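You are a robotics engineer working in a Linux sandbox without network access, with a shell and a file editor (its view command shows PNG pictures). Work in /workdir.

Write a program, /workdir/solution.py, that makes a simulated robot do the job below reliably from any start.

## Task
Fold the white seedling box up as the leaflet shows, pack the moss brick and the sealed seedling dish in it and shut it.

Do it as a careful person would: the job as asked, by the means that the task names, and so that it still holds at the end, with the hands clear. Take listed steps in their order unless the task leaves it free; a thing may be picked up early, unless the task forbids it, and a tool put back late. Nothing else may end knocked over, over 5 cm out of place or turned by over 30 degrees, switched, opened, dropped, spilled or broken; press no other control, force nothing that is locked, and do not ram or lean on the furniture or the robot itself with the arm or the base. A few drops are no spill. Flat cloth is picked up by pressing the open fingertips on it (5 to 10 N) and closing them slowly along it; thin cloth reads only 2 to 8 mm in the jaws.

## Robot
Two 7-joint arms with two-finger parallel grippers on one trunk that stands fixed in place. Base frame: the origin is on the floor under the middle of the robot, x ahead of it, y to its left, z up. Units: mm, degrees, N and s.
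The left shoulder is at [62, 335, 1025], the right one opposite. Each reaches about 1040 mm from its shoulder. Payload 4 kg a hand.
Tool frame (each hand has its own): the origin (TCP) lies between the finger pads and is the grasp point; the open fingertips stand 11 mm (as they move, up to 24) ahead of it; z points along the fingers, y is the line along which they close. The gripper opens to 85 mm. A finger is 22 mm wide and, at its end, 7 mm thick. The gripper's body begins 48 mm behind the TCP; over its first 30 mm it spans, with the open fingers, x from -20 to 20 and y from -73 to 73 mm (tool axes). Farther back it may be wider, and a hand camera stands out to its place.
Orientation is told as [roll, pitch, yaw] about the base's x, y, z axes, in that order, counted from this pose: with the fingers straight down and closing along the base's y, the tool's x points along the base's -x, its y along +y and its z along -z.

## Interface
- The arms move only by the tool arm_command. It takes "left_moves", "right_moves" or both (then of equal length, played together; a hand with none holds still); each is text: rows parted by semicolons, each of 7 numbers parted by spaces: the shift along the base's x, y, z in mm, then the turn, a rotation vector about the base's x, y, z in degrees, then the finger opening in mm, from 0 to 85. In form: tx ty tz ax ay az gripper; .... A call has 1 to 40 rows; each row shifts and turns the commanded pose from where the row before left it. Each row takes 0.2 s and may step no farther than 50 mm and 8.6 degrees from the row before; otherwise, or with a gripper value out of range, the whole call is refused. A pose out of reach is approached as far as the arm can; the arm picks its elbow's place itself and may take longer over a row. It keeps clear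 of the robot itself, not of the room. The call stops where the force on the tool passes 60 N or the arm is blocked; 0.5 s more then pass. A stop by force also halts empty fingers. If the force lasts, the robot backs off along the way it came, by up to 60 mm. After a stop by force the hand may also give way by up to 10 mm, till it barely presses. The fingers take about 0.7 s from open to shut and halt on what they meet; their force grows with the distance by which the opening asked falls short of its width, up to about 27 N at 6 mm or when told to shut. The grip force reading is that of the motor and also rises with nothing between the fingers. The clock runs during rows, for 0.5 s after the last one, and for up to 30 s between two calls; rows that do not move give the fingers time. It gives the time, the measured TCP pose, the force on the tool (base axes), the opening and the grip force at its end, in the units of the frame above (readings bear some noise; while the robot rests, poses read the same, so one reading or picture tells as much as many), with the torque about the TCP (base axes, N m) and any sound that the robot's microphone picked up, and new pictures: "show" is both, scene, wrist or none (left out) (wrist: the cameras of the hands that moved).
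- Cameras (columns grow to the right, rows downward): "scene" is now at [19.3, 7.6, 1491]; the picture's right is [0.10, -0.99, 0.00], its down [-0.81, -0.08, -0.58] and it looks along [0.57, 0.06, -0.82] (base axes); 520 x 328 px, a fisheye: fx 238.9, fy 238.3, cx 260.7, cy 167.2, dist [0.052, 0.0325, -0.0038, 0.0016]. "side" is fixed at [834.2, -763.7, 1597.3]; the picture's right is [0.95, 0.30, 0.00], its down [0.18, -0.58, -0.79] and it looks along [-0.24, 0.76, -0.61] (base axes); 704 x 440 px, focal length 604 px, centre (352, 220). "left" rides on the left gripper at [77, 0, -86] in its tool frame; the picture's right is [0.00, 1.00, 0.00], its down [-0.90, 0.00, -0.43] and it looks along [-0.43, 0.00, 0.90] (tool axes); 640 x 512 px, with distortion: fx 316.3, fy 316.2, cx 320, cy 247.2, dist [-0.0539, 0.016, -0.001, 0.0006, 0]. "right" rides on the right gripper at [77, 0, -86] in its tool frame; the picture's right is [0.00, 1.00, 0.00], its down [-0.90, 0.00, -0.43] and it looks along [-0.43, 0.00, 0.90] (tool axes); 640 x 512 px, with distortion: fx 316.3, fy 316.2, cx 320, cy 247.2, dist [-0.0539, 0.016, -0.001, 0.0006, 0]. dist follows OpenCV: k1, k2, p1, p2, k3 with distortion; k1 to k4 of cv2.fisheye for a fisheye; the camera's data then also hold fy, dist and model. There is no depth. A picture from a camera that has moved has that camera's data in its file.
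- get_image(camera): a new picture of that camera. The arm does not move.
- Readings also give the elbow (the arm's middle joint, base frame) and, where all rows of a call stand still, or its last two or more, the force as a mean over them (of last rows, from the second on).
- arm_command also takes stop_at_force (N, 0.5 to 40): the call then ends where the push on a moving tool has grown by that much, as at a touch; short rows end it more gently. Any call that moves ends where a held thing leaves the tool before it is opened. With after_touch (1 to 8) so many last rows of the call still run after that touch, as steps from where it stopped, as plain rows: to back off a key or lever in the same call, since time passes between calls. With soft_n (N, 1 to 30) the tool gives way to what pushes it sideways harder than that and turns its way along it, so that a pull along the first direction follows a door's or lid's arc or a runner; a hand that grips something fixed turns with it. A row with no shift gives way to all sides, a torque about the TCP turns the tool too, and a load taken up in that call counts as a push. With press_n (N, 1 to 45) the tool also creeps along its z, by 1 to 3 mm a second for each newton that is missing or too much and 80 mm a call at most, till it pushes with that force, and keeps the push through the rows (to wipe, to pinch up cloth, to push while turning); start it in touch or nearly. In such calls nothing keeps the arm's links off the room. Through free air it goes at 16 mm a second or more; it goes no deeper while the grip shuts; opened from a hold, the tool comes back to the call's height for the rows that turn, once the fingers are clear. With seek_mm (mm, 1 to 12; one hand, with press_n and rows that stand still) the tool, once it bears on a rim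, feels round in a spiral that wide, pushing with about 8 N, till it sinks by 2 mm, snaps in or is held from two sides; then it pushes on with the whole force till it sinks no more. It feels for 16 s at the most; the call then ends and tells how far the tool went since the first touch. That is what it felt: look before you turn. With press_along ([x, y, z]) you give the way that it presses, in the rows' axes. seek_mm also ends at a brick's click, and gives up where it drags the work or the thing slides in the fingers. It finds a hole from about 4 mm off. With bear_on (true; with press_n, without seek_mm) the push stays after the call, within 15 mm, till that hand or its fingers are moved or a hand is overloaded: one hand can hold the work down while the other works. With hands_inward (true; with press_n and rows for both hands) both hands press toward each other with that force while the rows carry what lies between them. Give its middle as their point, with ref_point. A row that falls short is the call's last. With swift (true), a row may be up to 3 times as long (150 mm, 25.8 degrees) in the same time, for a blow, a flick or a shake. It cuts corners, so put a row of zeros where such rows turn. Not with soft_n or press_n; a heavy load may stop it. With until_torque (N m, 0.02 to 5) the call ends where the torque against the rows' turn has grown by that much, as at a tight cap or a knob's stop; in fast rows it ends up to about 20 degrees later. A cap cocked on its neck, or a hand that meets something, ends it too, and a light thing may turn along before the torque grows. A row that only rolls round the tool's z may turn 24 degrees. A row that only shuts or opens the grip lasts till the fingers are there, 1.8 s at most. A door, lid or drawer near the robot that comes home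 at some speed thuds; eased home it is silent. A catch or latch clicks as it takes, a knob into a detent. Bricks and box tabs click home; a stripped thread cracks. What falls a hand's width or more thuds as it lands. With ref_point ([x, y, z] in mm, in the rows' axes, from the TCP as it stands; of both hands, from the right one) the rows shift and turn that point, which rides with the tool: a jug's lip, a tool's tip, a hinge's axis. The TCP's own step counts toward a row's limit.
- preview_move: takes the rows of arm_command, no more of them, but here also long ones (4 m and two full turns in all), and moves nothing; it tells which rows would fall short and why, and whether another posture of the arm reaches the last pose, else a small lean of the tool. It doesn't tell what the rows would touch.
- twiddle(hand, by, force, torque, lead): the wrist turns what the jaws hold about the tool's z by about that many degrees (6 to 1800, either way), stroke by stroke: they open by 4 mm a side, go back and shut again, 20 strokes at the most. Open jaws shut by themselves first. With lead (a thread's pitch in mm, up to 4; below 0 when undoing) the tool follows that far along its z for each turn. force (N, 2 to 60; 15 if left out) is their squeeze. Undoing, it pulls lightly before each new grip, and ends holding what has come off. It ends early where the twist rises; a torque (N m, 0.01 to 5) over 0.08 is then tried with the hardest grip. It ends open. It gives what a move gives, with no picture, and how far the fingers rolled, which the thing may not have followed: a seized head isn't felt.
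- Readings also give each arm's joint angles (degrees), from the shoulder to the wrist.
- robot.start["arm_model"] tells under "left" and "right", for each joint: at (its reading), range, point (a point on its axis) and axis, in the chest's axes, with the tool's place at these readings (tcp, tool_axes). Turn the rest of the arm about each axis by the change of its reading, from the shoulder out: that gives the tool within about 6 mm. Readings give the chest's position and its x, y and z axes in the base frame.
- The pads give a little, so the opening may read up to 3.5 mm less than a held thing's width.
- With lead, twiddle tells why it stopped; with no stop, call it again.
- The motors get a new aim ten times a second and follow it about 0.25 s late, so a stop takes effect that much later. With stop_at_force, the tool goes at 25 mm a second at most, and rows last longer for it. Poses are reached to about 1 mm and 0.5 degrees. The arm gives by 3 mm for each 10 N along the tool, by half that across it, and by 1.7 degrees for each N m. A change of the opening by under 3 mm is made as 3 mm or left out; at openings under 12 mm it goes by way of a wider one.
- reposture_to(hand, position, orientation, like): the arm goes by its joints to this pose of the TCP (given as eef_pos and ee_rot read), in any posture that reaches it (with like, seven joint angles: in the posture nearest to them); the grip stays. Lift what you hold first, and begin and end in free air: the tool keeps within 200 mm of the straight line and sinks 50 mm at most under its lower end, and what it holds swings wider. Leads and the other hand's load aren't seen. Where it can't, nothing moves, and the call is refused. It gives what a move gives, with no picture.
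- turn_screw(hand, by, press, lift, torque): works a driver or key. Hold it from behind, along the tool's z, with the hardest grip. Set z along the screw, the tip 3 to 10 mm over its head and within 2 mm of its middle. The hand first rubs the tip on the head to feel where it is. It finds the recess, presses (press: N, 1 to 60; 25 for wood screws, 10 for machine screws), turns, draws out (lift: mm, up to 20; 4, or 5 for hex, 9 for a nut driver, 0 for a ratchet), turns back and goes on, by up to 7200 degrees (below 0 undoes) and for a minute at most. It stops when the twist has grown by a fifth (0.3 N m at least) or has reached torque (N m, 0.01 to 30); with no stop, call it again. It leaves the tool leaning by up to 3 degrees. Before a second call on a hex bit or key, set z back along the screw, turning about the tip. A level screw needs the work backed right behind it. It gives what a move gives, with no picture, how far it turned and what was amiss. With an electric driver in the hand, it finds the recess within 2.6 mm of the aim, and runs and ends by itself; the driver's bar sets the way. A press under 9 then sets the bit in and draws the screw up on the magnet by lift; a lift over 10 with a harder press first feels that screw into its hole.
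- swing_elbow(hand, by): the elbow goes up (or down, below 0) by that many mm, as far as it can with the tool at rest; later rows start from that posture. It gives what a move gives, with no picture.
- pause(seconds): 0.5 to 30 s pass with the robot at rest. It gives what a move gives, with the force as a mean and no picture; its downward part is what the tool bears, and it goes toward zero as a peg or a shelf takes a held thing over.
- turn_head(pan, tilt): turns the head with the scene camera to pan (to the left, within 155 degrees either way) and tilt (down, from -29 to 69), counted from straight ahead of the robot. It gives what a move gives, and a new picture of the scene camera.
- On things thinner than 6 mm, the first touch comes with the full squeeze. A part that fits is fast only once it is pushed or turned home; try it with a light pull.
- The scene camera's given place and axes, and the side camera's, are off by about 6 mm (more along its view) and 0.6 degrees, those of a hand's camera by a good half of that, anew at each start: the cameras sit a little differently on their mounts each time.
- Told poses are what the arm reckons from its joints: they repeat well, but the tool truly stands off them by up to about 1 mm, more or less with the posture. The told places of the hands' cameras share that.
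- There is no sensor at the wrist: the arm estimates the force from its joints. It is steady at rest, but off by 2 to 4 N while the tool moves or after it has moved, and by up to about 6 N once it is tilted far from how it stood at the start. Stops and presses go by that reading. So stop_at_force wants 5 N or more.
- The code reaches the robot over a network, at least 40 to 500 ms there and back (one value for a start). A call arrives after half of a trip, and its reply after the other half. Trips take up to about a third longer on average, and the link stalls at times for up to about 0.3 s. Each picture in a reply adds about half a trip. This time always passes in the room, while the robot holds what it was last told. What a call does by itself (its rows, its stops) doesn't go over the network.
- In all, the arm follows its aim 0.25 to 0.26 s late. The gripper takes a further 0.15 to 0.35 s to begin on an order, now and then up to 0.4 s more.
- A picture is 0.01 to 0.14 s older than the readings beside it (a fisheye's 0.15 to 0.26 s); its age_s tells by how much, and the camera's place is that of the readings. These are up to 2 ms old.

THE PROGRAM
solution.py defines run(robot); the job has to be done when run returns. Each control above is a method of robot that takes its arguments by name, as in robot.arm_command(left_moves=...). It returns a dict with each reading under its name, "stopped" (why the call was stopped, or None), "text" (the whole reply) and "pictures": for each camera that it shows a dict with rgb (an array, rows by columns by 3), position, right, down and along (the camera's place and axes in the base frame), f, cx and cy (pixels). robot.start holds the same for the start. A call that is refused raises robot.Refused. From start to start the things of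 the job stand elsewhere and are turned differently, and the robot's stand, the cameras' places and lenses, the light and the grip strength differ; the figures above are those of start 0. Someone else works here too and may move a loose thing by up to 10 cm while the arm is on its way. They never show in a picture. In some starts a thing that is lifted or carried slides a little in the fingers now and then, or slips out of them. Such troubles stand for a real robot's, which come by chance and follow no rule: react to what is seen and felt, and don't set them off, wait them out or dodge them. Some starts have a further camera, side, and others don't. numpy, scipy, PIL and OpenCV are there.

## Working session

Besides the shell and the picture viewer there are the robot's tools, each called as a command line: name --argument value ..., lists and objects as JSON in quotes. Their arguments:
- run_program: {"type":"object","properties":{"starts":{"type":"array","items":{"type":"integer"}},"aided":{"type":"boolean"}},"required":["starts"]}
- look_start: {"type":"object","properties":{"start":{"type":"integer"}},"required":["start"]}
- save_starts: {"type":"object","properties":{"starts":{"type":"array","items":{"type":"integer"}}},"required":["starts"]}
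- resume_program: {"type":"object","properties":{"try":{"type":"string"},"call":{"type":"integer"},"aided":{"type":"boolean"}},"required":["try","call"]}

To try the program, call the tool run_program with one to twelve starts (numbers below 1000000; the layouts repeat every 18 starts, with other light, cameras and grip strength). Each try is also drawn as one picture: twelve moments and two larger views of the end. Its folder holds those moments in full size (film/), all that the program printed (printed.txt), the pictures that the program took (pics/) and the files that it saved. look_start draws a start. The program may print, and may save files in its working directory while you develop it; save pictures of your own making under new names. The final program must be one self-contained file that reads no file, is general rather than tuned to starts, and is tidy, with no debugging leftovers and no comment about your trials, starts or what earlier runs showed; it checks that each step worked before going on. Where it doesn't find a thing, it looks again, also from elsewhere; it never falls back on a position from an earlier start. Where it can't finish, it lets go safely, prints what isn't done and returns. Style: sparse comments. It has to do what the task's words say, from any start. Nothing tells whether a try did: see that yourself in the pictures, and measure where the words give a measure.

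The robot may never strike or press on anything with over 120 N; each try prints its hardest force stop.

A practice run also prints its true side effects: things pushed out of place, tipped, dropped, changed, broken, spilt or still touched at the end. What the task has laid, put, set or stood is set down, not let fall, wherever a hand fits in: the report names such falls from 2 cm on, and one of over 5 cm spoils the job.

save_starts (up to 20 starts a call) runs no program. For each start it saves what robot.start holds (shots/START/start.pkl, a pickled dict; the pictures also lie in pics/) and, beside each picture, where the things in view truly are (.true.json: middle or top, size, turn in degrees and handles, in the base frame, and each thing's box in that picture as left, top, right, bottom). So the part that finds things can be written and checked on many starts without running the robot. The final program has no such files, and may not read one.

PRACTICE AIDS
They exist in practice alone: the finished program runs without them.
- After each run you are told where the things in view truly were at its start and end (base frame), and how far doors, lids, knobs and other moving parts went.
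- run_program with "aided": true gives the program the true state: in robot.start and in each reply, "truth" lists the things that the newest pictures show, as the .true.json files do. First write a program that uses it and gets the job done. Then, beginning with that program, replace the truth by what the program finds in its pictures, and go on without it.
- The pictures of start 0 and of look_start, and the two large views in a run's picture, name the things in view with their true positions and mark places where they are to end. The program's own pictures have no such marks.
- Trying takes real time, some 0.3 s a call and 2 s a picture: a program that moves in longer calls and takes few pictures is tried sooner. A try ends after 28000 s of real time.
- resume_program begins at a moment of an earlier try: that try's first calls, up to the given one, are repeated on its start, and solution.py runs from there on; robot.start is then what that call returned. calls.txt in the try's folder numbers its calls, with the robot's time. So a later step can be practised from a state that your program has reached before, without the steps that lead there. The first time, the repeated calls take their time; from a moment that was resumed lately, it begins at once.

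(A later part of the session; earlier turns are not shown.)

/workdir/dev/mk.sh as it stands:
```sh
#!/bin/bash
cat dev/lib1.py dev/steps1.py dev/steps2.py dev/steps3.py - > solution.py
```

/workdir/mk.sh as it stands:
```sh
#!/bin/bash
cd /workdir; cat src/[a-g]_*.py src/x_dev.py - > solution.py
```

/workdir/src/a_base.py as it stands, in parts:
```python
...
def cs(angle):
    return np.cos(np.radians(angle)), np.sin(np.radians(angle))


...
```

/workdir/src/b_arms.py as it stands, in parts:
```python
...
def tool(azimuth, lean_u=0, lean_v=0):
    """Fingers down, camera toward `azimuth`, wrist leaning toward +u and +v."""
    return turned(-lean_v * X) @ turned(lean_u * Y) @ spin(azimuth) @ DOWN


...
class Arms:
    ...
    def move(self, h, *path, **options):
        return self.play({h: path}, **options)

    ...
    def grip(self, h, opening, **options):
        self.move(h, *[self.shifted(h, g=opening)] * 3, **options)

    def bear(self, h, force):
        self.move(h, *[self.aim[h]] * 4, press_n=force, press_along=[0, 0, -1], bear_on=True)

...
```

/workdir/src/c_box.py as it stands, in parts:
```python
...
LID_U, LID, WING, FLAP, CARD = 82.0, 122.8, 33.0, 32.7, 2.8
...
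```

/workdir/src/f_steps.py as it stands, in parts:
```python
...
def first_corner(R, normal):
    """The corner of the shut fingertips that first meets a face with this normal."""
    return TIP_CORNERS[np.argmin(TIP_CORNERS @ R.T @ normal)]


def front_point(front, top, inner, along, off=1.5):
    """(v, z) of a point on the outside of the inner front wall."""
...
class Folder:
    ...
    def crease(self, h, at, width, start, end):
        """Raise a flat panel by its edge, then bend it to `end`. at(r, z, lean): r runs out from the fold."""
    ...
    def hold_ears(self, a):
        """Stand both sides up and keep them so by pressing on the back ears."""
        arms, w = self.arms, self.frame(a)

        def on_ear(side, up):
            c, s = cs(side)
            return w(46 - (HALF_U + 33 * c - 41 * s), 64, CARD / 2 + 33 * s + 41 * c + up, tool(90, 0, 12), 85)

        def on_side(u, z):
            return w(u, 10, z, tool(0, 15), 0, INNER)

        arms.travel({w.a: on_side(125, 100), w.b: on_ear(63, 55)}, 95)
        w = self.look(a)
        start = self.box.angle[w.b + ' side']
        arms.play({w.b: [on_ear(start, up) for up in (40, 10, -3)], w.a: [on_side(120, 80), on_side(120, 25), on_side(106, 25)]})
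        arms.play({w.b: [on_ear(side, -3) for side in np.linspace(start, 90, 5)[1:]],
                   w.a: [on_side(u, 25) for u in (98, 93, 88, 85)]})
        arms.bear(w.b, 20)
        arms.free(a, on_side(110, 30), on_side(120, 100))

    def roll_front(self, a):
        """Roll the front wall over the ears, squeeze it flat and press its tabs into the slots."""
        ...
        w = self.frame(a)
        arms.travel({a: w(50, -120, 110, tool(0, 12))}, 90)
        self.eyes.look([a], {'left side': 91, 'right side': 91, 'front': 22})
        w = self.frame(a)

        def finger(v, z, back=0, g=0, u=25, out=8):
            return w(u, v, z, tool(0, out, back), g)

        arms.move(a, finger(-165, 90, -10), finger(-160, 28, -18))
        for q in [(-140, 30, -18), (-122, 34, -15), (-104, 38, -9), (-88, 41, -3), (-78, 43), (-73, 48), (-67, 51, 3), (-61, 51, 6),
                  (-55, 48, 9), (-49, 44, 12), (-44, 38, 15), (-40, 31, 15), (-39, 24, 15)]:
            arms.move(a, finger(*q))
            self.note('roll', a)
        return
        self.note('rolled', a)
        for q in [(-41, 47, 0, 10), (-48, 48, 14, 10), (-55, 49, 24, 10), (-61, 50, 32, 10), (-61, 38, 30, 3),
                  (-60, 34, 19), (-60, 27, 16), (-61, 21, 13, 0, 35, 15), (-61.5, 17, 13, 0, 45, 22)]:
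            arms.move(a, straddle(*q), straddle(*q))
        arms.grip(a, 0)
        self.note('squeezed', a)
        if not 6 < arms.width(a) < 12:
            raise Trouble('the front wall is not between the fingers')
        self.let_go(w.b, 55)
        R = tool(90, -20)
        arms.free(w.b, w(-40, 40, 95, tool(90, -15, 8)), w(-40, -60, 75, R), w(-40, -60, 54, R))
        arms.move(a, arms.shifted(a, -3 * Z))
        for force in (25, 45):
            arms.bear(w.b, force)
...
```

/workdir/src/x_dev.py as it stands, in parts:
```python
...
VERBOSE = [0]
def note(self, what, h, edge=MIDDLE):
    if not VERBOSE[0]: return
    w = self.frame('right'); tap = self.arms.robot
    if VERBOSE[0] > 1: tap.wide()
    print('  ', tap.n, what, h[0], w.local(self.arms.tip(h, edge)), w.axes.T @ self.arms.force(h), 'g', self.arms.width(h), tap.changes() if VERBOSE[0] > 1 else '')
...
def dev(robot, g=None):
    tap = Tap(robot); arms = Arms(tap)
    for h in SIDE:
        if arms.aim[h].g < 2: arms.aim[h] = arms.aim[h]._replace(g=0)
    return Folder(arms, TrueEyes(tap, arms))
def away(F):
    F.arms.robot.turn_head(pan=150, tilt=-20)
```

resume_program --try "runs/062_start13" --call 44 --aided true

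```text
start 13: the program ran to its end; ended at 179 s after 100 calls; force stops 0; side effects: seedling box inner is still touched; seedling box left back ear is still touched; picture: runs/063_start13/film.png
truly, at the start (base frame, mm): white seedling box middle [478.0, 129.0, 741.0], turned -78.0 degrees; moss brick middle [712.0, -54.0, 748.0], turned 27.0 degrees; white seedling box inside top [479.0, 129.0, 743.0], turned -78.0 degrees; sealed seedling dish middle [546.0, -74.0, 748.0], turned 115.0 degrees; white seedling box right side middle [500.0, 24.0, 741.0], turned to 0.0 degrees (shut 90.0, open 0.0); red vent plug middle [728.0, -170.0, 750.0], turned 135.0 degrees; white seedling box right front ear middle [413.0, 6.0, 741.0], turned to -0.0 degrees (shut 90.0, open 0.0); white seedling box left side middle [456.0, 234.0, 741.0], turned to 0.0 degrees (shut 90.0, open 0.0); white seedling box right back ear middle [584.0, 42.0, 741.0], turned to 0.0 degrees (shut 90.0, open 0.0); white seedling box left back ear middle [541.0, 251.0, 741.0], turned to 0.0 degrees (shut 90.0, open 0.0); white seedling box left front ear middle [369.0, 216.0, 741.0], turned to -0.0 degrees (shut 90.0, open 0.0); white seedling box back wall middle [563.0, 147.0, 741.0], turned to -0.0 degrees (shut 90.0, open 0.0); red vent plug middle [774.0, -216.0, 750.0], turned 135.0 degrees; white seedling box left lid wing middle [626.0, 259.0, 741.0], turned to 0.0 degrees (shut 90.0, open 0.0); white seedling box front wall middle [392.0, 111.0, 741.0], turned to -0.0 degrees (shut 90.0, open 0.0); white seedling box right lid wing middle [666.0, 69.0, 741.0], turned to 0.0 degrees (shut 90.0, open 0.0)
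truly, at the end (base frame, mm): white seedling box middle [500.0, 120.0, 741.0], turned -91.0 degrees; white seedling box inside top [502.0, 120.0, 743.0], turned -91.0 degrees; sealed seedling dish middle [546.0, -74.0, 748.0], turned 115.0 degrees; white seedling box inner wall middle [464.0, 120.0, 802.0], turned to 9.4 degrees (shut 90.0, open 0.0); white seedling box wall top middle [451.0, 120.0, 782.0], turned to 2.6 degrees (shut 90.0, open 0.0); white seedling box front wall middle [441.0, 120.0, 761.0], turned to 113.1 degrees (shut 90.0, open 0.0); white seedling box back wall middle [587.0, 119.0, 742.0], turned to 0.0 degrees (shut 90.0, open 0.0); white seedling box right front ear middle [458.0, 33.0, 765.0], turned to 152.1 degrees (shut 90.0, open 0.0); white seedling box left back ear middle [545.0, 206.0, 766.0], turned to 146.7 degrees (shut 90.0, open 0.0); white seedling box left side middle [501.0, 217.0, 759.0], turned to 57.1 degrees (shut 90.0, open 0.0); white seedling box right back ear middle [564.0, 41.0, 771.0], turned to 86.1 degrees (shut 90.0, open 0.0); white seedling box right side middle [499.0, 22.0, 759.0], turned to 57.2 degrees (shut 90.0, open 0.0); white seedling box left front ear middle [460.0, 208.0, 765.0], turned to 151.7 degrees (shut 90.0, open 0.0); white seedling box lid middle [669.0, 118.0, 742.0], turned to -0.0 degrees (shut 90.0, open 0.0); white seedling box left lid wing middle [673.0, 215.0, 742.0], turned to 0.0 degrees (shut 90.0, open 0.0); white seedling box right lid wing middle [671.0, 21.0, 742.0], turned to 0.1 degrees (shut 90.0, open 0.0)
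truly, parts that move: white seedling box right side turns from 90 (shut) to 0 (open) degrees: 0 at the start, 0 to 135.5 on the way, 57.2 at the end; white seedling box right front ear turns from 90 (shut) to 0 (open) degrees: -0 at the start, -2.1 to 152.5 on the way, 152.1 at the end; white seedling box left side turns from 90 (shut) to 0 (open) degrees: 0 at the start, 0 to 136 on the way, 57.1 at the end; white seedling box right back ear turns from 90 (shut) to 0 (open) degrees: 0 at the start, -2.1 to 104.7 on the way, 86.1 at the end; white seedling box left back ear turns from 90 (shut) to 0 (open) degrees: 0 at the start, -3.1 to 150.7 on the way, 146.7 at the end; white seedling box left front ear turns from 90 (shut) to 0 (open) degrees: -0 at the start, -3.1 to 151.7 on the way, 151.7 at the end; white seedling box back wall turns from 90 (shut) to 0 (open) degrees: -0 at the start, -0 to 3 on the way, 0 at the end; white seedling box left lid wing turns from 90 (shut) to 0 (open) degrees: 0 at the start, 0 to 0 on the way, 0 at the end
 look 3 @458,120,-82 ls 70 rs 69
 look 12 rbe 86 rfe 86 rs 57
 look 24 lbe 86 lfe 86 ls 58
 look 37 @464,121,-82 INN 19
   39 lift r [  -0.9 -174.3    4.4] [ 0.9 -1.4  0.9] g 0.0 
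   41 lift r [  -1.6 -162.2    4.6] [ 1.8 -1.  -0.1] g 0.0 
   43 lift r [  -1.6 -155.7   24.6] [ 2.  -3.3 -1. ] g 0.0 FRO 5 INN 28 TOP 6
   45 lift r [  -1.7 -143.6   40.7] [ 1.  -5.3  0.5] g 0.0 FRO 13 INN 37 TOP 10
   47 lift r [  -1.8 -132.6   53.7] [ 2.8 -3.8 -2.5] g 0.0 FRO 25
   49 lift r [  -1.7 -118.9   64.1] [ 2.5 -3.7  0.1] g 0.0 FRO 36
   51 lift r [  -1.7 -104.4   71.2] [ 2.6 -4.2  0.1] g 0.0 FRO 48
   53 lift r [ -2.3 -88.9  73.9] [ 1.4 -4.6  1.7] g 0.0 FRO 59 INN 40
   55 lift r [ -2.  -76.3  73.5] [ 0.9 -3.6  2.9] g 0.0 FRO 69
   57 lift r [  -1.7 -114.    67.7] [ 0.7 -0.2  2.1] g 0.0 FRO 51 INN 24 TOP 4
   59 lift r [  -2.1 -149.8   48.4] [1.3 0.6 0.5] g 0.0 FRO 32 INN 20 TOP 2
 look 72 @464,122,-84 ls 92 rbe 82 rs 92
   75 roll r [  24.6 -139.9   30.4] [ 0.5 -2.5 -0.2] g 0.0 
   77 roll r [  24.6 -122.1   34.7] [ 2.2 -1.7 -0.8] g 0.0 FRO 41 INN 23
   79 roll r [  24.1 -105.4   41.4] [ 2.5 -5.3  4.5] g 0.0 FRO 55 INN 30 lfe 88 rfe 88 TOP 7
   81 roll r [ 24.2 -89.2  44.1] [ 1.2 -4.   5.6] g 0.0 FRO 76 INN 25
   83 roll r [ 24.1 -79.1  45. ] [ 1.9 -2.5  5.2] g 0.0 FRO 89 INN 21 TOP 4
   85 roll r [ 24.4 -76.5  48.7] [ 2.3 -7.2  0.6] g 0.0 
   87 roll r [ 24.5 -74.3  52. ] [  3.5 -11.6   2.9] g 0.0 BAC 3 lbe 88 rfe 91 TOP 9
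   89 roll r [ 24.3 -68.1  51.2] [  3.2 -12.    2.8] g 0.0 @471,123,-84 lbe 94 rbe 85 rfe 94
   91 roll r [ 24.2 -54.7  49.7] [ 1.6 -2.2  1.6] g 0.0 @497,120,-90 BAC 0 FRO 83 INN 27 lbe 143 ls 78 rbe 105 TOP 6
   93 roll r [ 23.9 -48.1  48.3] [ 2.1 -2.9  8.2] g 0.0 @500,119,-91 FRO 87 lbe 151 ls 69 rbe 86 rfe 88 rs 70
   95 roll r [ 24.6 -41.2  48.1] [ 5.1 -2.1 17. ] g 0.0 FRO 96 INN 24 lfe 106 rfe 106
   97 roll r [ 25.3 -34.4  46.5] [ 6.3 -1.2 25.9] g 0.0 FRO 104 INN 16 lfe 139 ls 67 rfe 142 rs 68
   99 roll r [ 25.5 -31.1  45.8] [10.6 -2.2 34.6] g 0.0 FRO 108 INN 12 lfe 152 rfe 152 rs 65
```

```bash
cd /workdir && python3 - <<'E'
s=open('src/f_steps.py').read()
s=s.replace("arms.bear(w.b, 20)","arms.bear(w.b, 32)")
a=s.index("        arms.move(a, finger(-165, 90, -10)"); b=s.index("        arms.grip(a, 0)\n        self.note('squeezed'")
s=s[:a]+'''        def wipe(top, inner, along, back, deep):
            c, s = cs(90 + top + inner)
            normal, R = np.array([0, -s, -c]), tool(0, 8, back)
            return finger(*front_point(90, top, inner, along, CARD / 2 - deep - R @ first_corner(R, normal) @ normal), back)

        # The finger always slides outward along the card: sliding inward bends the wrong crease.
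        arms.move(a, finger(-165, 90, -10), finger(-160, 30, -18), finger(-138, 34, -18), finger(-118, 42, -15),
                  finger(-98, 50, -9), finger(-82, 56, -3))
        self.note('roll', a)
        for q in [(5, 22, 9, 0, 1), (13, 37, 12, 2, 4), (27, 39, 15, 6, 4.5), (41, 39, 18, 10, 4), (55, 39, 21, 13, 3.5),
                  (69, 39, 24, 15, 3.5), (83, 39, 27, 15, 3.5), (96, 41, 30, 15, 4)]:
            arms.move(a, wipe(*q))
            self.note('roll', a)
        for q in [(-41, 44, 10, 0), (-48, 48, 10, 14), (-55, 49, 10, 24), (-61, 50, 10, 32), (-61, 38, 3, 30),
                  (-60, 34, 0, 19), (-60, 27, 0, 16), (-61, 21, 0, 13, 35, 15), (-61.5, 17, 0, 13, 45, 22)]:
            arms.move(a, finger(*q), finger(*q))
            self.note('straddle', a)
'''+s[b:]
open('src/f_steps.py','w').write(s)
E
./mk.sh <<'E'
def run(robot):
    F = dev(robot); A = F.arms
    VERBOSE[0] = 2
    F.roll_front('right')
    away(F)
E
python3 dev/mock.py 13 2>&1 | grep -v ' g '; sed -n 102,111p runs/063_start13/calls.txt | cut -c1-80
```

```text
 look 3 @478,129,-78 
102 148.1 s arm_command
103 148.1 s get_image
104 149.3 s arm_command
105 151.0 s arm_command
106 151.1 s get_image
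107 151.2 s get_image
108 154.7 s arm_command
109 154.8 s get_image
110 154.9 s get_image
111 156.4 s arm_command
```

resume_program --try "runs/063_start13" --call 107 --aided true

```text
start 13: the program ran to its end; ended at 206 s after 62 calls; force stops 0; side effects: none; picture: runs/064_start13/film.png
truly, at the start (base frame, mm): white seedling box middle [478.0, 129.0, 741.0], turned -78.0 degrees; moss brick middle [712.0, -54.0, 748.0], turned 27.0 degrees; white seedling box inside top [479.0, 129.0, 743.0], turned -78.0 degrees; sealed seedling dish middle [546.0, -74.0, 748.0], turned 115.0 degrees; white seedling box right side middle [500.0, 24.0, 741.0], turned to 0.0 degrees (shut 90.0, open 0.0); red vent plug middle [728.0, -170.0, 750.0], turned 135.0 degrees; white seedling box right front ear middle [413.0, 6.0, 741.0], turned to -0.0 degrees (shut 90.0, open 0.0); white seedling box left side middle [456.0, 234.0, 741.0], turned to 0.0 degrees (shut 90.0, open 0.0); white seedling box right back ear middle [584.0, 42.0, 741.0], turned to 0.0 degrees (shut 90.0, open 0.0); white seedling box left back ear middle [541.0, 251.0, 741.0], turned to 0.0 degrees (shut 90.0, open 0.0); white seedling box left front ear middle [369.0, 216.0, 741.0], turned to -0.0 degrees (shut 90.0, open 0.0); white seedling box back wall middle [563.0, 147.0, 741.0], turned to -0.0 degrees (shut 90.0, open 0.0); red vent plug middle [774.0, -216.0, 750.0], turned 135.0 degrees; white seedling box left lid wing middle [626.0, 259.0, 741.0], turned to 0.0 degrees (shut 90.0, open 0.0); white seedling box front wall middle [392.0, 111.0, 741.0], turned to -0.0 degrees (shut 90.0, open 0.0); white seedling box right lid wing middle [666.0, 69.0,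 741.0], turned to 0.0 degrees (shut 90.0, open 0.0)
truly, at the end (base frame, mm): white seedling box middle [469.0, 121.0, 742.0], turned -86.0 degrees; moss brick middle [712.0, -54.0, 748.0], turned 27.0 degrees; white seedling box inside top [471.0, 121.0, 743.0], turned -86.0 degrees; sealed seedling dish middle [546.0, -74.0, 748.0], turned 115.0 degrees; white seedling box wall top middle [406.0, 117.0, 783.0], turned to 90.0 degrees (shut 90.0, open 0.0); white seedling box left front ear middle [402.0, 178.0, 762.0], turned to 89.5 degrees (shut 90.0, open 0.0); white seedling box right front ear middle [410.0, 56.0, 762.0], turned to 89.5 degrees (shut 90.0, open 0.0); white seedling box inner wall middle [410.0, 117.0, 762.0], turned to 89.0 degrees (shut 90.0, open 0.0); white seedling box front wall middle [403.0, 117.0, 762.0], turned to 89.3 degrees (shut 90.0, open 0.0); white seedling box left side middle [464.0, 208.0, 762.0], turned to 89.1 degrees (shut 90.0, open 0.0); white seedling box right side middle [475.0, 35.0, 762.0], turned to 89.2 degrees (shut 90.0, open 0.0); white seedling box left back ear middle [530.0, 189.0, 762.0], turned to 85.8 degrees (shut 90.0, open 0.0); white seedling box right back ear middle [538.0, 62.0, 762.0], turned to 86.1 degrees (shut 90.0, open 0.0); white seedling box back wall middle [557.0, 127.0, 742.0], turned to -0.1 degrees (shut 90.0, open 0.0); white seedling box lid middle [638.0, 132.0, 742.0], turned to 0.1 degrees (shut 90.0, open 0.0); white seedling box left lid wing middle [634.0, 230.0, 742.0], turned to 0.0 degrees (shut 90.0, open 0.0)
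truly, parts that move: white seedling box right side turns from 90 (shut) to 0 (open) degrees: 0 at the start, 0 to 92.4 on the way, 89.2 at the end; white seedling box right front ear turns from 90 (shut) to 0 (open) degrees: -0 at the start, -1.2 to 90.7 on the way, 89.5 at the end; white seedling box left side turns from 90 (shut) to 0 (open) degrees: 0 at the start, 0 to 92.3 on the way, 89.1 at the end; white seedling box right back ear turns from 90 (shut) to 0 (open) degrees: 0 at the start, -1.2 to 86.3 on the way, 86.1 at the end; white seedling box left back ear turns from 90 (shut) to 0 (open) degrees: 0 at the start, -1.1 to 94.4 on the way, 85.8 at the end; white seedling box left front ear turns from 90 (shut) to 0 (open) degrees: -0 at the start, -1 to 90.4 on the way, 89.5 at the end; white seedling box back wall turns from 90 (shut) to 0 (open) degrees: -0 at the start, -0.1 to 2.6 on the way, -0.1 at the end; white seedling box left lid wing turns from 90 (shut) to 0 (open) degrees: 0 at the start, 0 to 0 on the way, 0 at the end
 look 3 @464,120,-82 FRO 32 INN 20 lbe 86 lfe 86 ls 58 rbe 86 rfe 86 rs 57 TOP 2
 look 9 @466,125,-86 lbe 93 ls 92 rbe 82 rs 92
   11 roll r [ 24.9 -82.8  57.5] [ 1.4 -3.3  1. ] g 0.0 FRO 78 INN 26 lfe 89 rfe 89 TOP 6
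   13 roll r [ 25.6 -71.   62.8] [ 1.8 -1.9  0.1] g 0.0 BAC 3 FRO 87
   15 roll r [ 24.2 -62.2  60.7] [ 3.  -8.9  3.8] g 0.0 FRO 91 INN 34 TOP 14
   17 roll r [ 23.5 -52.6  59. ] [ 1.4 -6.6  3.5] g 0.0 INN 39 TOP 23
   19 roll r [ 23.5 -45.   55.4] [ 0.7 -5.5  5.2] g 0.0 INN 42 TOP 35
   21 roll r [ 23.9 -39.2  49. ] [ 1.3 -3.2  5.5] g 0.0 TOP 50
   23 roll r [ 24.1 -35.9  40.8] [ 2.1 -1.6  6.6] g 0.0 TOP 64
   25 roll r [ 24.  -33.9  35.9] [ 1.5 -1.6  7.9] g 0.0 INN 47 TOP 67
   27 roll r [ 23.5 -34.   27.3] [2.6 0.7 7.9] g 0.0 INN 62
   29 straddle r [ 24.  -40.7  46.3] [0.1 1.5 1.4] g 0.0 FRO 80 INN 46 TOP 59
   31 straddle r [ 25.  -47.7  49. ] [0.7 2.  2.5] g 13.6 
   33 straddle r [ 24.9 -54.8  50.1] [0.4 0.6 3.6] g 23.6 FRO 78
   35 straddle r [ 25.1 -61.3  50.8] [1.9 0.2 3.3] g 31.6 FRO 75
  STOP 36 stopped in row 2 (right hand): the held thing left the tool; the commanded pose is now the
   38 straddle r [ 24.8 -59.8  40. ] [ 3.1 -0.5  6.8] g 30.4 FRO 90 INN 50 TOP 66
   40 straddle r [ 24.8 -57.6  36.2] [2.5 0.5 7.7] g 21.6 BAC 1 INN 60
   42 straddle r [ 24.5 -59.5  31.4] [ 4.4 -3.  14.8] g 18.0 INN 78 TOP 68
   44 straddle r [ 31.3 -61.   22.8] [-3.6 -1.9  6.9] g 14.8 INN 98
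   46 straddle r [ 43.  -60.9  16.4] [-3.   1.   2.6] g 13.6 INN 104
   48 squeezed r [ 43.5 -63.2  16.1] [-2.6 -1.5  3.7] g 9.2 INN 113
   53 press l [-39.8 -60.3  45.9] [-4.2 -3.1 23. ] g 0.0 @469,122,-86 lbe 86 ls 88 rbe 86
  !! 54 heard: click, click
   55 press l [-39.7 -59.4  43.8] [-5.7 -4.9 44.3] g 0.0 INN 96 rs 89 TOP 84
   57 open l [-39.4 -59.   43.4] [-5.3 -4.7 45. ] g 0.0 INN 89 TOP 90
```

```bash
cd /workdir && ls && cat mk.sh && wc -l src/*.py && cat src/a_base.py src/b_arms.py
```

```text
dev
mk.sh
pics
runs
shots
solution.py
src
start0
tmp
#!/bin/bash
cd /workdir; cat src/[a-g]_*.py src/x_dev.py - > solution.py
   53 src/a_base.py
  240 src/b_arms.py
   55 src/c_box.py
  369 src/f_steps.py
   75 src/x_dev.py
  792 total
"""Fold the seedling box, pack the moss brick and the dish, and shut the lid.

Box frame: origin on the table under the middle of the box's floor, u to its right,
v toward the lid, z up. Units are mm, degrees and N.
"""
import re
from collections import namedtuple

import cv2
import numpy as np
from scipy import ndimage, optimize
from scipy.spatial.transform import Rotation

X, Y, Z = np.eye(3)
SIDE = {'right': 1, 'left': -1}
TABLE = 740.0

Pose = namedtuple('Pose', 'p R g')


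class Trouble(Exception):
    """A step did not go as it should."""


def unit(v):
    v = np.asarray(v, float)
    return v / np.linalg.norm(v, axis=-1, keepdims=True)


def cs(angle):
    return np.cos(np.radians(angle)), np.sin(np.radians(angle))


def wrap(angle, period=360):
    return (angle + period / 2) % period - period / 2


def heading(v):
    return np.degrees(np.arctan2(v[..., 1], v[..., 0]))


def turned(vector):
    return Rotation.from_rotvec(np.array(vector, float), degrees=True).as_matrix()


def turn_between(R0, R1):
    return Rotation.from_matrix(R1 @ R0.T).as_rotvec(degrees=True)


def spin(angle):
    c, s = cs(angle)
    return np.array([[c, -s, 0], [s, c, 0], [0, 0, 1]])


# ---------------------------------------------------------------- arms

DOWN = np.diag([1.0, -1.0, -1.0])
RPY_ZERO = np.diag([-1.0, 1.0, -1.0])
OUTER, INNER, MIDDLE = (11, 0, 0), (-11, 0, 0), (0, 0, 0)  # fingertip edges: camera side, far side
SWIVEL = 30


def tool(azimuth, lean_u=0, lean_v=0):
    """Fingers down, camera toward `azimuth`, wrist leaning toward +u and +v."""
    return turned(-lean_v * X) @ turned(lean_u * Y) @ spin(azimuth) @ DOWN


def tool_angles(R):
    lean_u = np.degrees(np.arcsin(-R[0, 2]))
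    lean_v = np.degrees(np.arctan2(-R[1, 2], -R[2, 2]))
    return np.array([heading(DOWN @ tool(0, lean_u, lean_v).T @ R[:, 0]), lean_u, lean_v])


def finger_reach(opening):
    """How far the fingertips stand ahead of the TCP."""
    return np.sqrt(57.5 ** 2 - (opening / 2 - 5.5) ** 2) - 33


class Frame:
    """A frame on the table, mirrored so that hand `a` works on its +u side and `b` on the other."""

    def __init__(self, place, a='right'):
        self.a, self.b = a, 'left' if a == 'right' else 'right'
        self.origin = np.array([place[0], place[1], TABLE])
        self.axes = spin(place[2]) @ np.diag([SIDE[a], 1, 1])

    def __call__(self, u, v, z, R, g=0, edge=MIDDLE):
        """The pose that puts this edge of the fingertips at (u, v, z)."""
        offset = R @ (np.array(edge, float) + finger_reach(g) * Z)
        return Pose(self.origin + self.axes @ (np.array([u, v, z], float) - offset),
                    self.axes @ R @ np.diag([1, SIDE[self.a], 1]), g)

    def way(self, u, v, z):
        return self.axes @ np.array([u, v, z], float)

    def local(self, point):
        return self.axes.T @ (point - self.origin)


class Linkage:
    """Kinematics of one arm."""

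    def __init__(self, model, chest, side):
        self.side = side
        self.zero, self.range = np.array(model['at']), np.array(model['range'])
        self.points, self.axes = np.array(model['point']) + chest, np.array(model['axis'])
        self.tcp, self.R = np.array(model['tcp']) + chest, np.array(model['tool_axes']).T
        self.shoulder = self.points[1]
        self.upper, self.fore, self.hand = np.linalg.norm(
            np.diff([*self.points[1::2], self.tcp], axis=0), axis=1)

    def forward(self, q):
        R, t, points, axes = np.eye(3), np.zeros(3), [], []
        for point, axis, angle in zip(self.points, self.axes, q - self.zero):
            points.append(R @ point + t)
            axes.append(R @ axis)
            Q = turned(unit(axis) * angle)
            t, R = t + R @ (point - Q @ point), R @ Q
        return R @ self.tcp + t, R @ self.R, np.array(points), np.array(axes)

    def circle(self, wrist):
        along = unit(wrist - self.shoulder)
        up = unit(Z - along[..., 2:] * along)
        return along, up, self.side * np.cross(along, up)

    def swivel(self, q):
        """The elbow's angle outward from straight above the line from shoulder to wrist."""
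        points = self.forward(q)[2]
        _, up, out = self.circle(points[5])
        arm = points[3] - self.shoulder
        return np.degrees(np.arctan2(arm @ out, arm @ up))

    def posture(self, p, R):
        """Wrist, elbow, stretch and last joint's angle for TCP poses, with the elbow a little out."""
        wrist = p - self.hand * R[..., 2]
        stretch = np.linalg.norm(wrist - self.shoulder, axis=-1)
        along, up, out = self.circle(wrist)
        d = np.minimum(stretch, self.upper + self.fore - 1)[..., None]
        ahead = (self.upper ** 2 - self.fore ** 2 + d ** 2) / (2 * d)
        c, s = cs(SWIVEL)
        elbow = self.shoulder + ahead * along + np.sqrt(np.maximum(self.upper ** 2 - ahead ** 2, 0)) * (c * up + s * out)
        fore = wrist - elbow
        roll = np.degrees(np.arctan2((fore * R[..., 1]).sum(-1), (fore * R[..., 0]).sum(-1)))
        return wrist, elbow, stretch, self.side * roll

    def solve(self, p, R, q):
        q = np.array(q, float)
        for _ in range(60):
            tcp, axes_now, points, axes = self.forward(q)
            swivel = self.swivel(q)
            miss = np.r_[(p - tcp) / 300, np.radians(turn_between(axes_now, R)), np.radians(SWIVEL - swivel)]
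            if np.abs(miss).max() < 2e-3:
                return q if np.all((q > self.range[:, 0]) & (q < self.range[:, 1])) else None
            slope = [10 * (self.swivel(q + 0.1 * d) - swivel) for d in np.eye(7)[:4]] + [0, 0, 0]
            J = np.vstack([np.cross(axes, tcp - points).T / 300, axes.T, slope])
            step = np.degrees(J.T @ np.linalg.solve(J @ J.T + 1e-3 * np.eye(7), miss))
            q += step * min(1, 20 / np.abs(step).max())
        return None


class Arms:
    """Keeps the commanded poses and turns waypoints into rows."""

    def __init__(self, robot):
        self.robot, self.reply = robot, robot.start
        chest = np.array(self.reply['chest position'])
        self.linkage = {h: Linkage(robot.start['arm_model'][h], chest, SIDE[h]) for h in SIDE}
        self.bias = {h: np.zeros(3) for h in SIDE}
        self.doubt = dict.fromkeys(SIDE, 0.2)
        self.aim = {h: self.measured(h)._replace(g=min(85.0, self.width(h))) for h in SIDE}

    def measured(self, h):
        R = Rotation.from_euler('xyz', self.reply[h + '_ee_rot'], degrees=True).as_matrix() @ RPY_ZERO
        return Pose(np.array(self.reply[h + '_eef_pos']) - self.bias[h], R, self.width(h))

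    def width(self, h):
        return self.reply[h + '_grip_width']

    def force(self, h):
        return np.array(self.reply[h + '_ft_force'])

    def joints(self, h):
        return np.array(self.reply[h + '_joint angles'])

    def tip(self, h, edge=MIDDLE):
        p, R, g = self.measured(h)
        return p + R @ (np.array(edge) + finger_reach(min(g, 85)) * Z)

    def shifted(self, h, by=(0, 0, 0), g=None):
        p, R, now = self.aim[h]
        return Pose(p + by, R, now if g is None else g)

    def anchor(self, h):
        """Take the measured pose as the commanded one, which the robot has changed by itself."""
        self.aim[h] = self.measured(h)._replace(g=self.aim[h].g)
        self.doubt[h] = 100.0

    def settle(self, h):
        """In free air the measured place tells the commanded one."""
        gain = self.doubt[h] / (self.doubt[h] + 0.2)
        self.aim[h] = self.shifted(h, gain * (self.measured(h).p - self.aim[h].p))
        self.doubt[h] *= 1 - gain

    def rows(self, paths, step):
        rows = []
        now = {h: self.aim[h] for h in paths}
        for k in range(max(map(len, paths.values()))):
            goal = {h: path[min(k, len(path) - 1)] for h, path in paths.items()}
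            leg = {h: np.r_[goal[h].p - now[h].p, turn_between(now[h].R, goal[h].R)] for h in paths}
            size = max(max(np.linalg.norm(d[:3]) / step, np.linalg.norm(d[3:]) / 8) for d in leg.values())
            n = max(1, int(np.ceil(size - 1e-6)))
            rows += [(k, {h: np.r_[leg[h] / n, goal[h].g] for h in paths})] * n
            now = goal
        return rows

    def play(self, paths, step=45, carrying=False, **options):
        """Run waypoints for one or both hands. True if a force that was asked for ended the move."""
        rows = self.rows(paths, step)
        for first in range(0, len(rows), 40):
            batch = rows[first:first + 40]
            moves = {h + '_moves': ';'.join(' '.join('%.3f' % x for x in row[h]) for _, row in batch) for h in paths}
            self.reply = self.robot.arm_command(**moves, **options)
            stopped = self.reply['stopped']
            last = re.search(r'row (\d+)', stopped or '')
            batch = batch[:int(last.group(1))] if last else batch
            for h in paths:
                p, R, _ = self.aim[h]
                for _, row in batch:
                    p, R = p + row[h][:3], turned(row[h][3:6]) @ R
                self.aim[h] = Pose(p, R, batch[-1][1][h][6])
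                if 'press_n' in options:
                    self.aim[h], self.doubt[h] = self.aim[h]._replace(p=self.measured(h).p), 100.0
            short = re.search(r'short by ([\d.]+) mm', self.reply['text'])
            if not stopped and not short:
                continue
            for h in paths:
                self.anchor(h)
            if stopped and 'as much as was asked' in stopped:
                return True
            if stopped and 'left the tool' in stopped and not carrying:
                rest = {h: path[min(batch[-1][0], len(path) - 1):] for h, path in paths.items()}
                return self.play(rest, step, **options)
            raise Trouble(stopped or 'a pose is out of reach')
        return False

    def move(self, h, *path, **options):
        return self.play({h: path}, **options)

    def free(self, h, *path, **options):
        """A move that ends in free air."""
        self.move(h, *path, **options)
        self.settle(h)

    def grip(self, h, opening, **options):
        self.move(h, *[self.shifted(h, g=opening)] * 3, **options)

    def bear(self, h, force):
        self.move(h, *[self.aim[h]] * 4, press_n=force, press_along=[0, 0, -1], bear_on=True)

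    def route(self, h, goal, height):
        """Up to `height`, across and down, rolling the way that the last joint allows."""
        start = self.aim[h]
        first, change = tool_angles(start.R), tool_angles(goal.R) - tool_angles(start.R)
        roll = SIDE[h] * (self.linkage[h].posture(goal.p, goal.R)[3] - self.joints(h)[6])
        change[0] = roll + wrap(change[0] - roll)
        p0, p1 = [np.r_[q.p[:2], max(q.p[2], TABLE + height + 24)] for q in (start, goal)]
        across = [Pose(p0 + (p1 - p0) * t, tool(*first + change * t), goal.g) for t in (0.25, 0.5, 0.75, 1)]
        return [start._replace(p=p0), *across, goal]

    def travel(self, goals, height=0, **options):
        self.play({h: self.route(h, goal, height) for h, goal in goals.items()}, **options)
        for h in goals:
            self.settle(h)

    def mind_elbow(self, h):
        """Bring an elbow that has wandered back to a little outward."""
        if 5 < self.linkage[h].swivel(self.joints(h)) < 75:
            return
        p, R, _ = self.aim[h]
        q = self.linkage[h].solve(p + self.bias[h], R, self.joints(h))
        if q is None:
            return
        rpy = Rotation.from_matrix(R @ RPY_ZERO).as_euler('xyz', degrees=True)
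        try:
            self.reply = self.robot.reposture_to(hand=h, position=(p + self.bias[h]).tolist(),
                                                 orientation=rpy.tolist(), like=q.tolist())
        except self.robot.Refused:
            return
        if self.reply['stopped']:
            self.anchor(h)
        else:
            self.doubt[h] = 0.2
```

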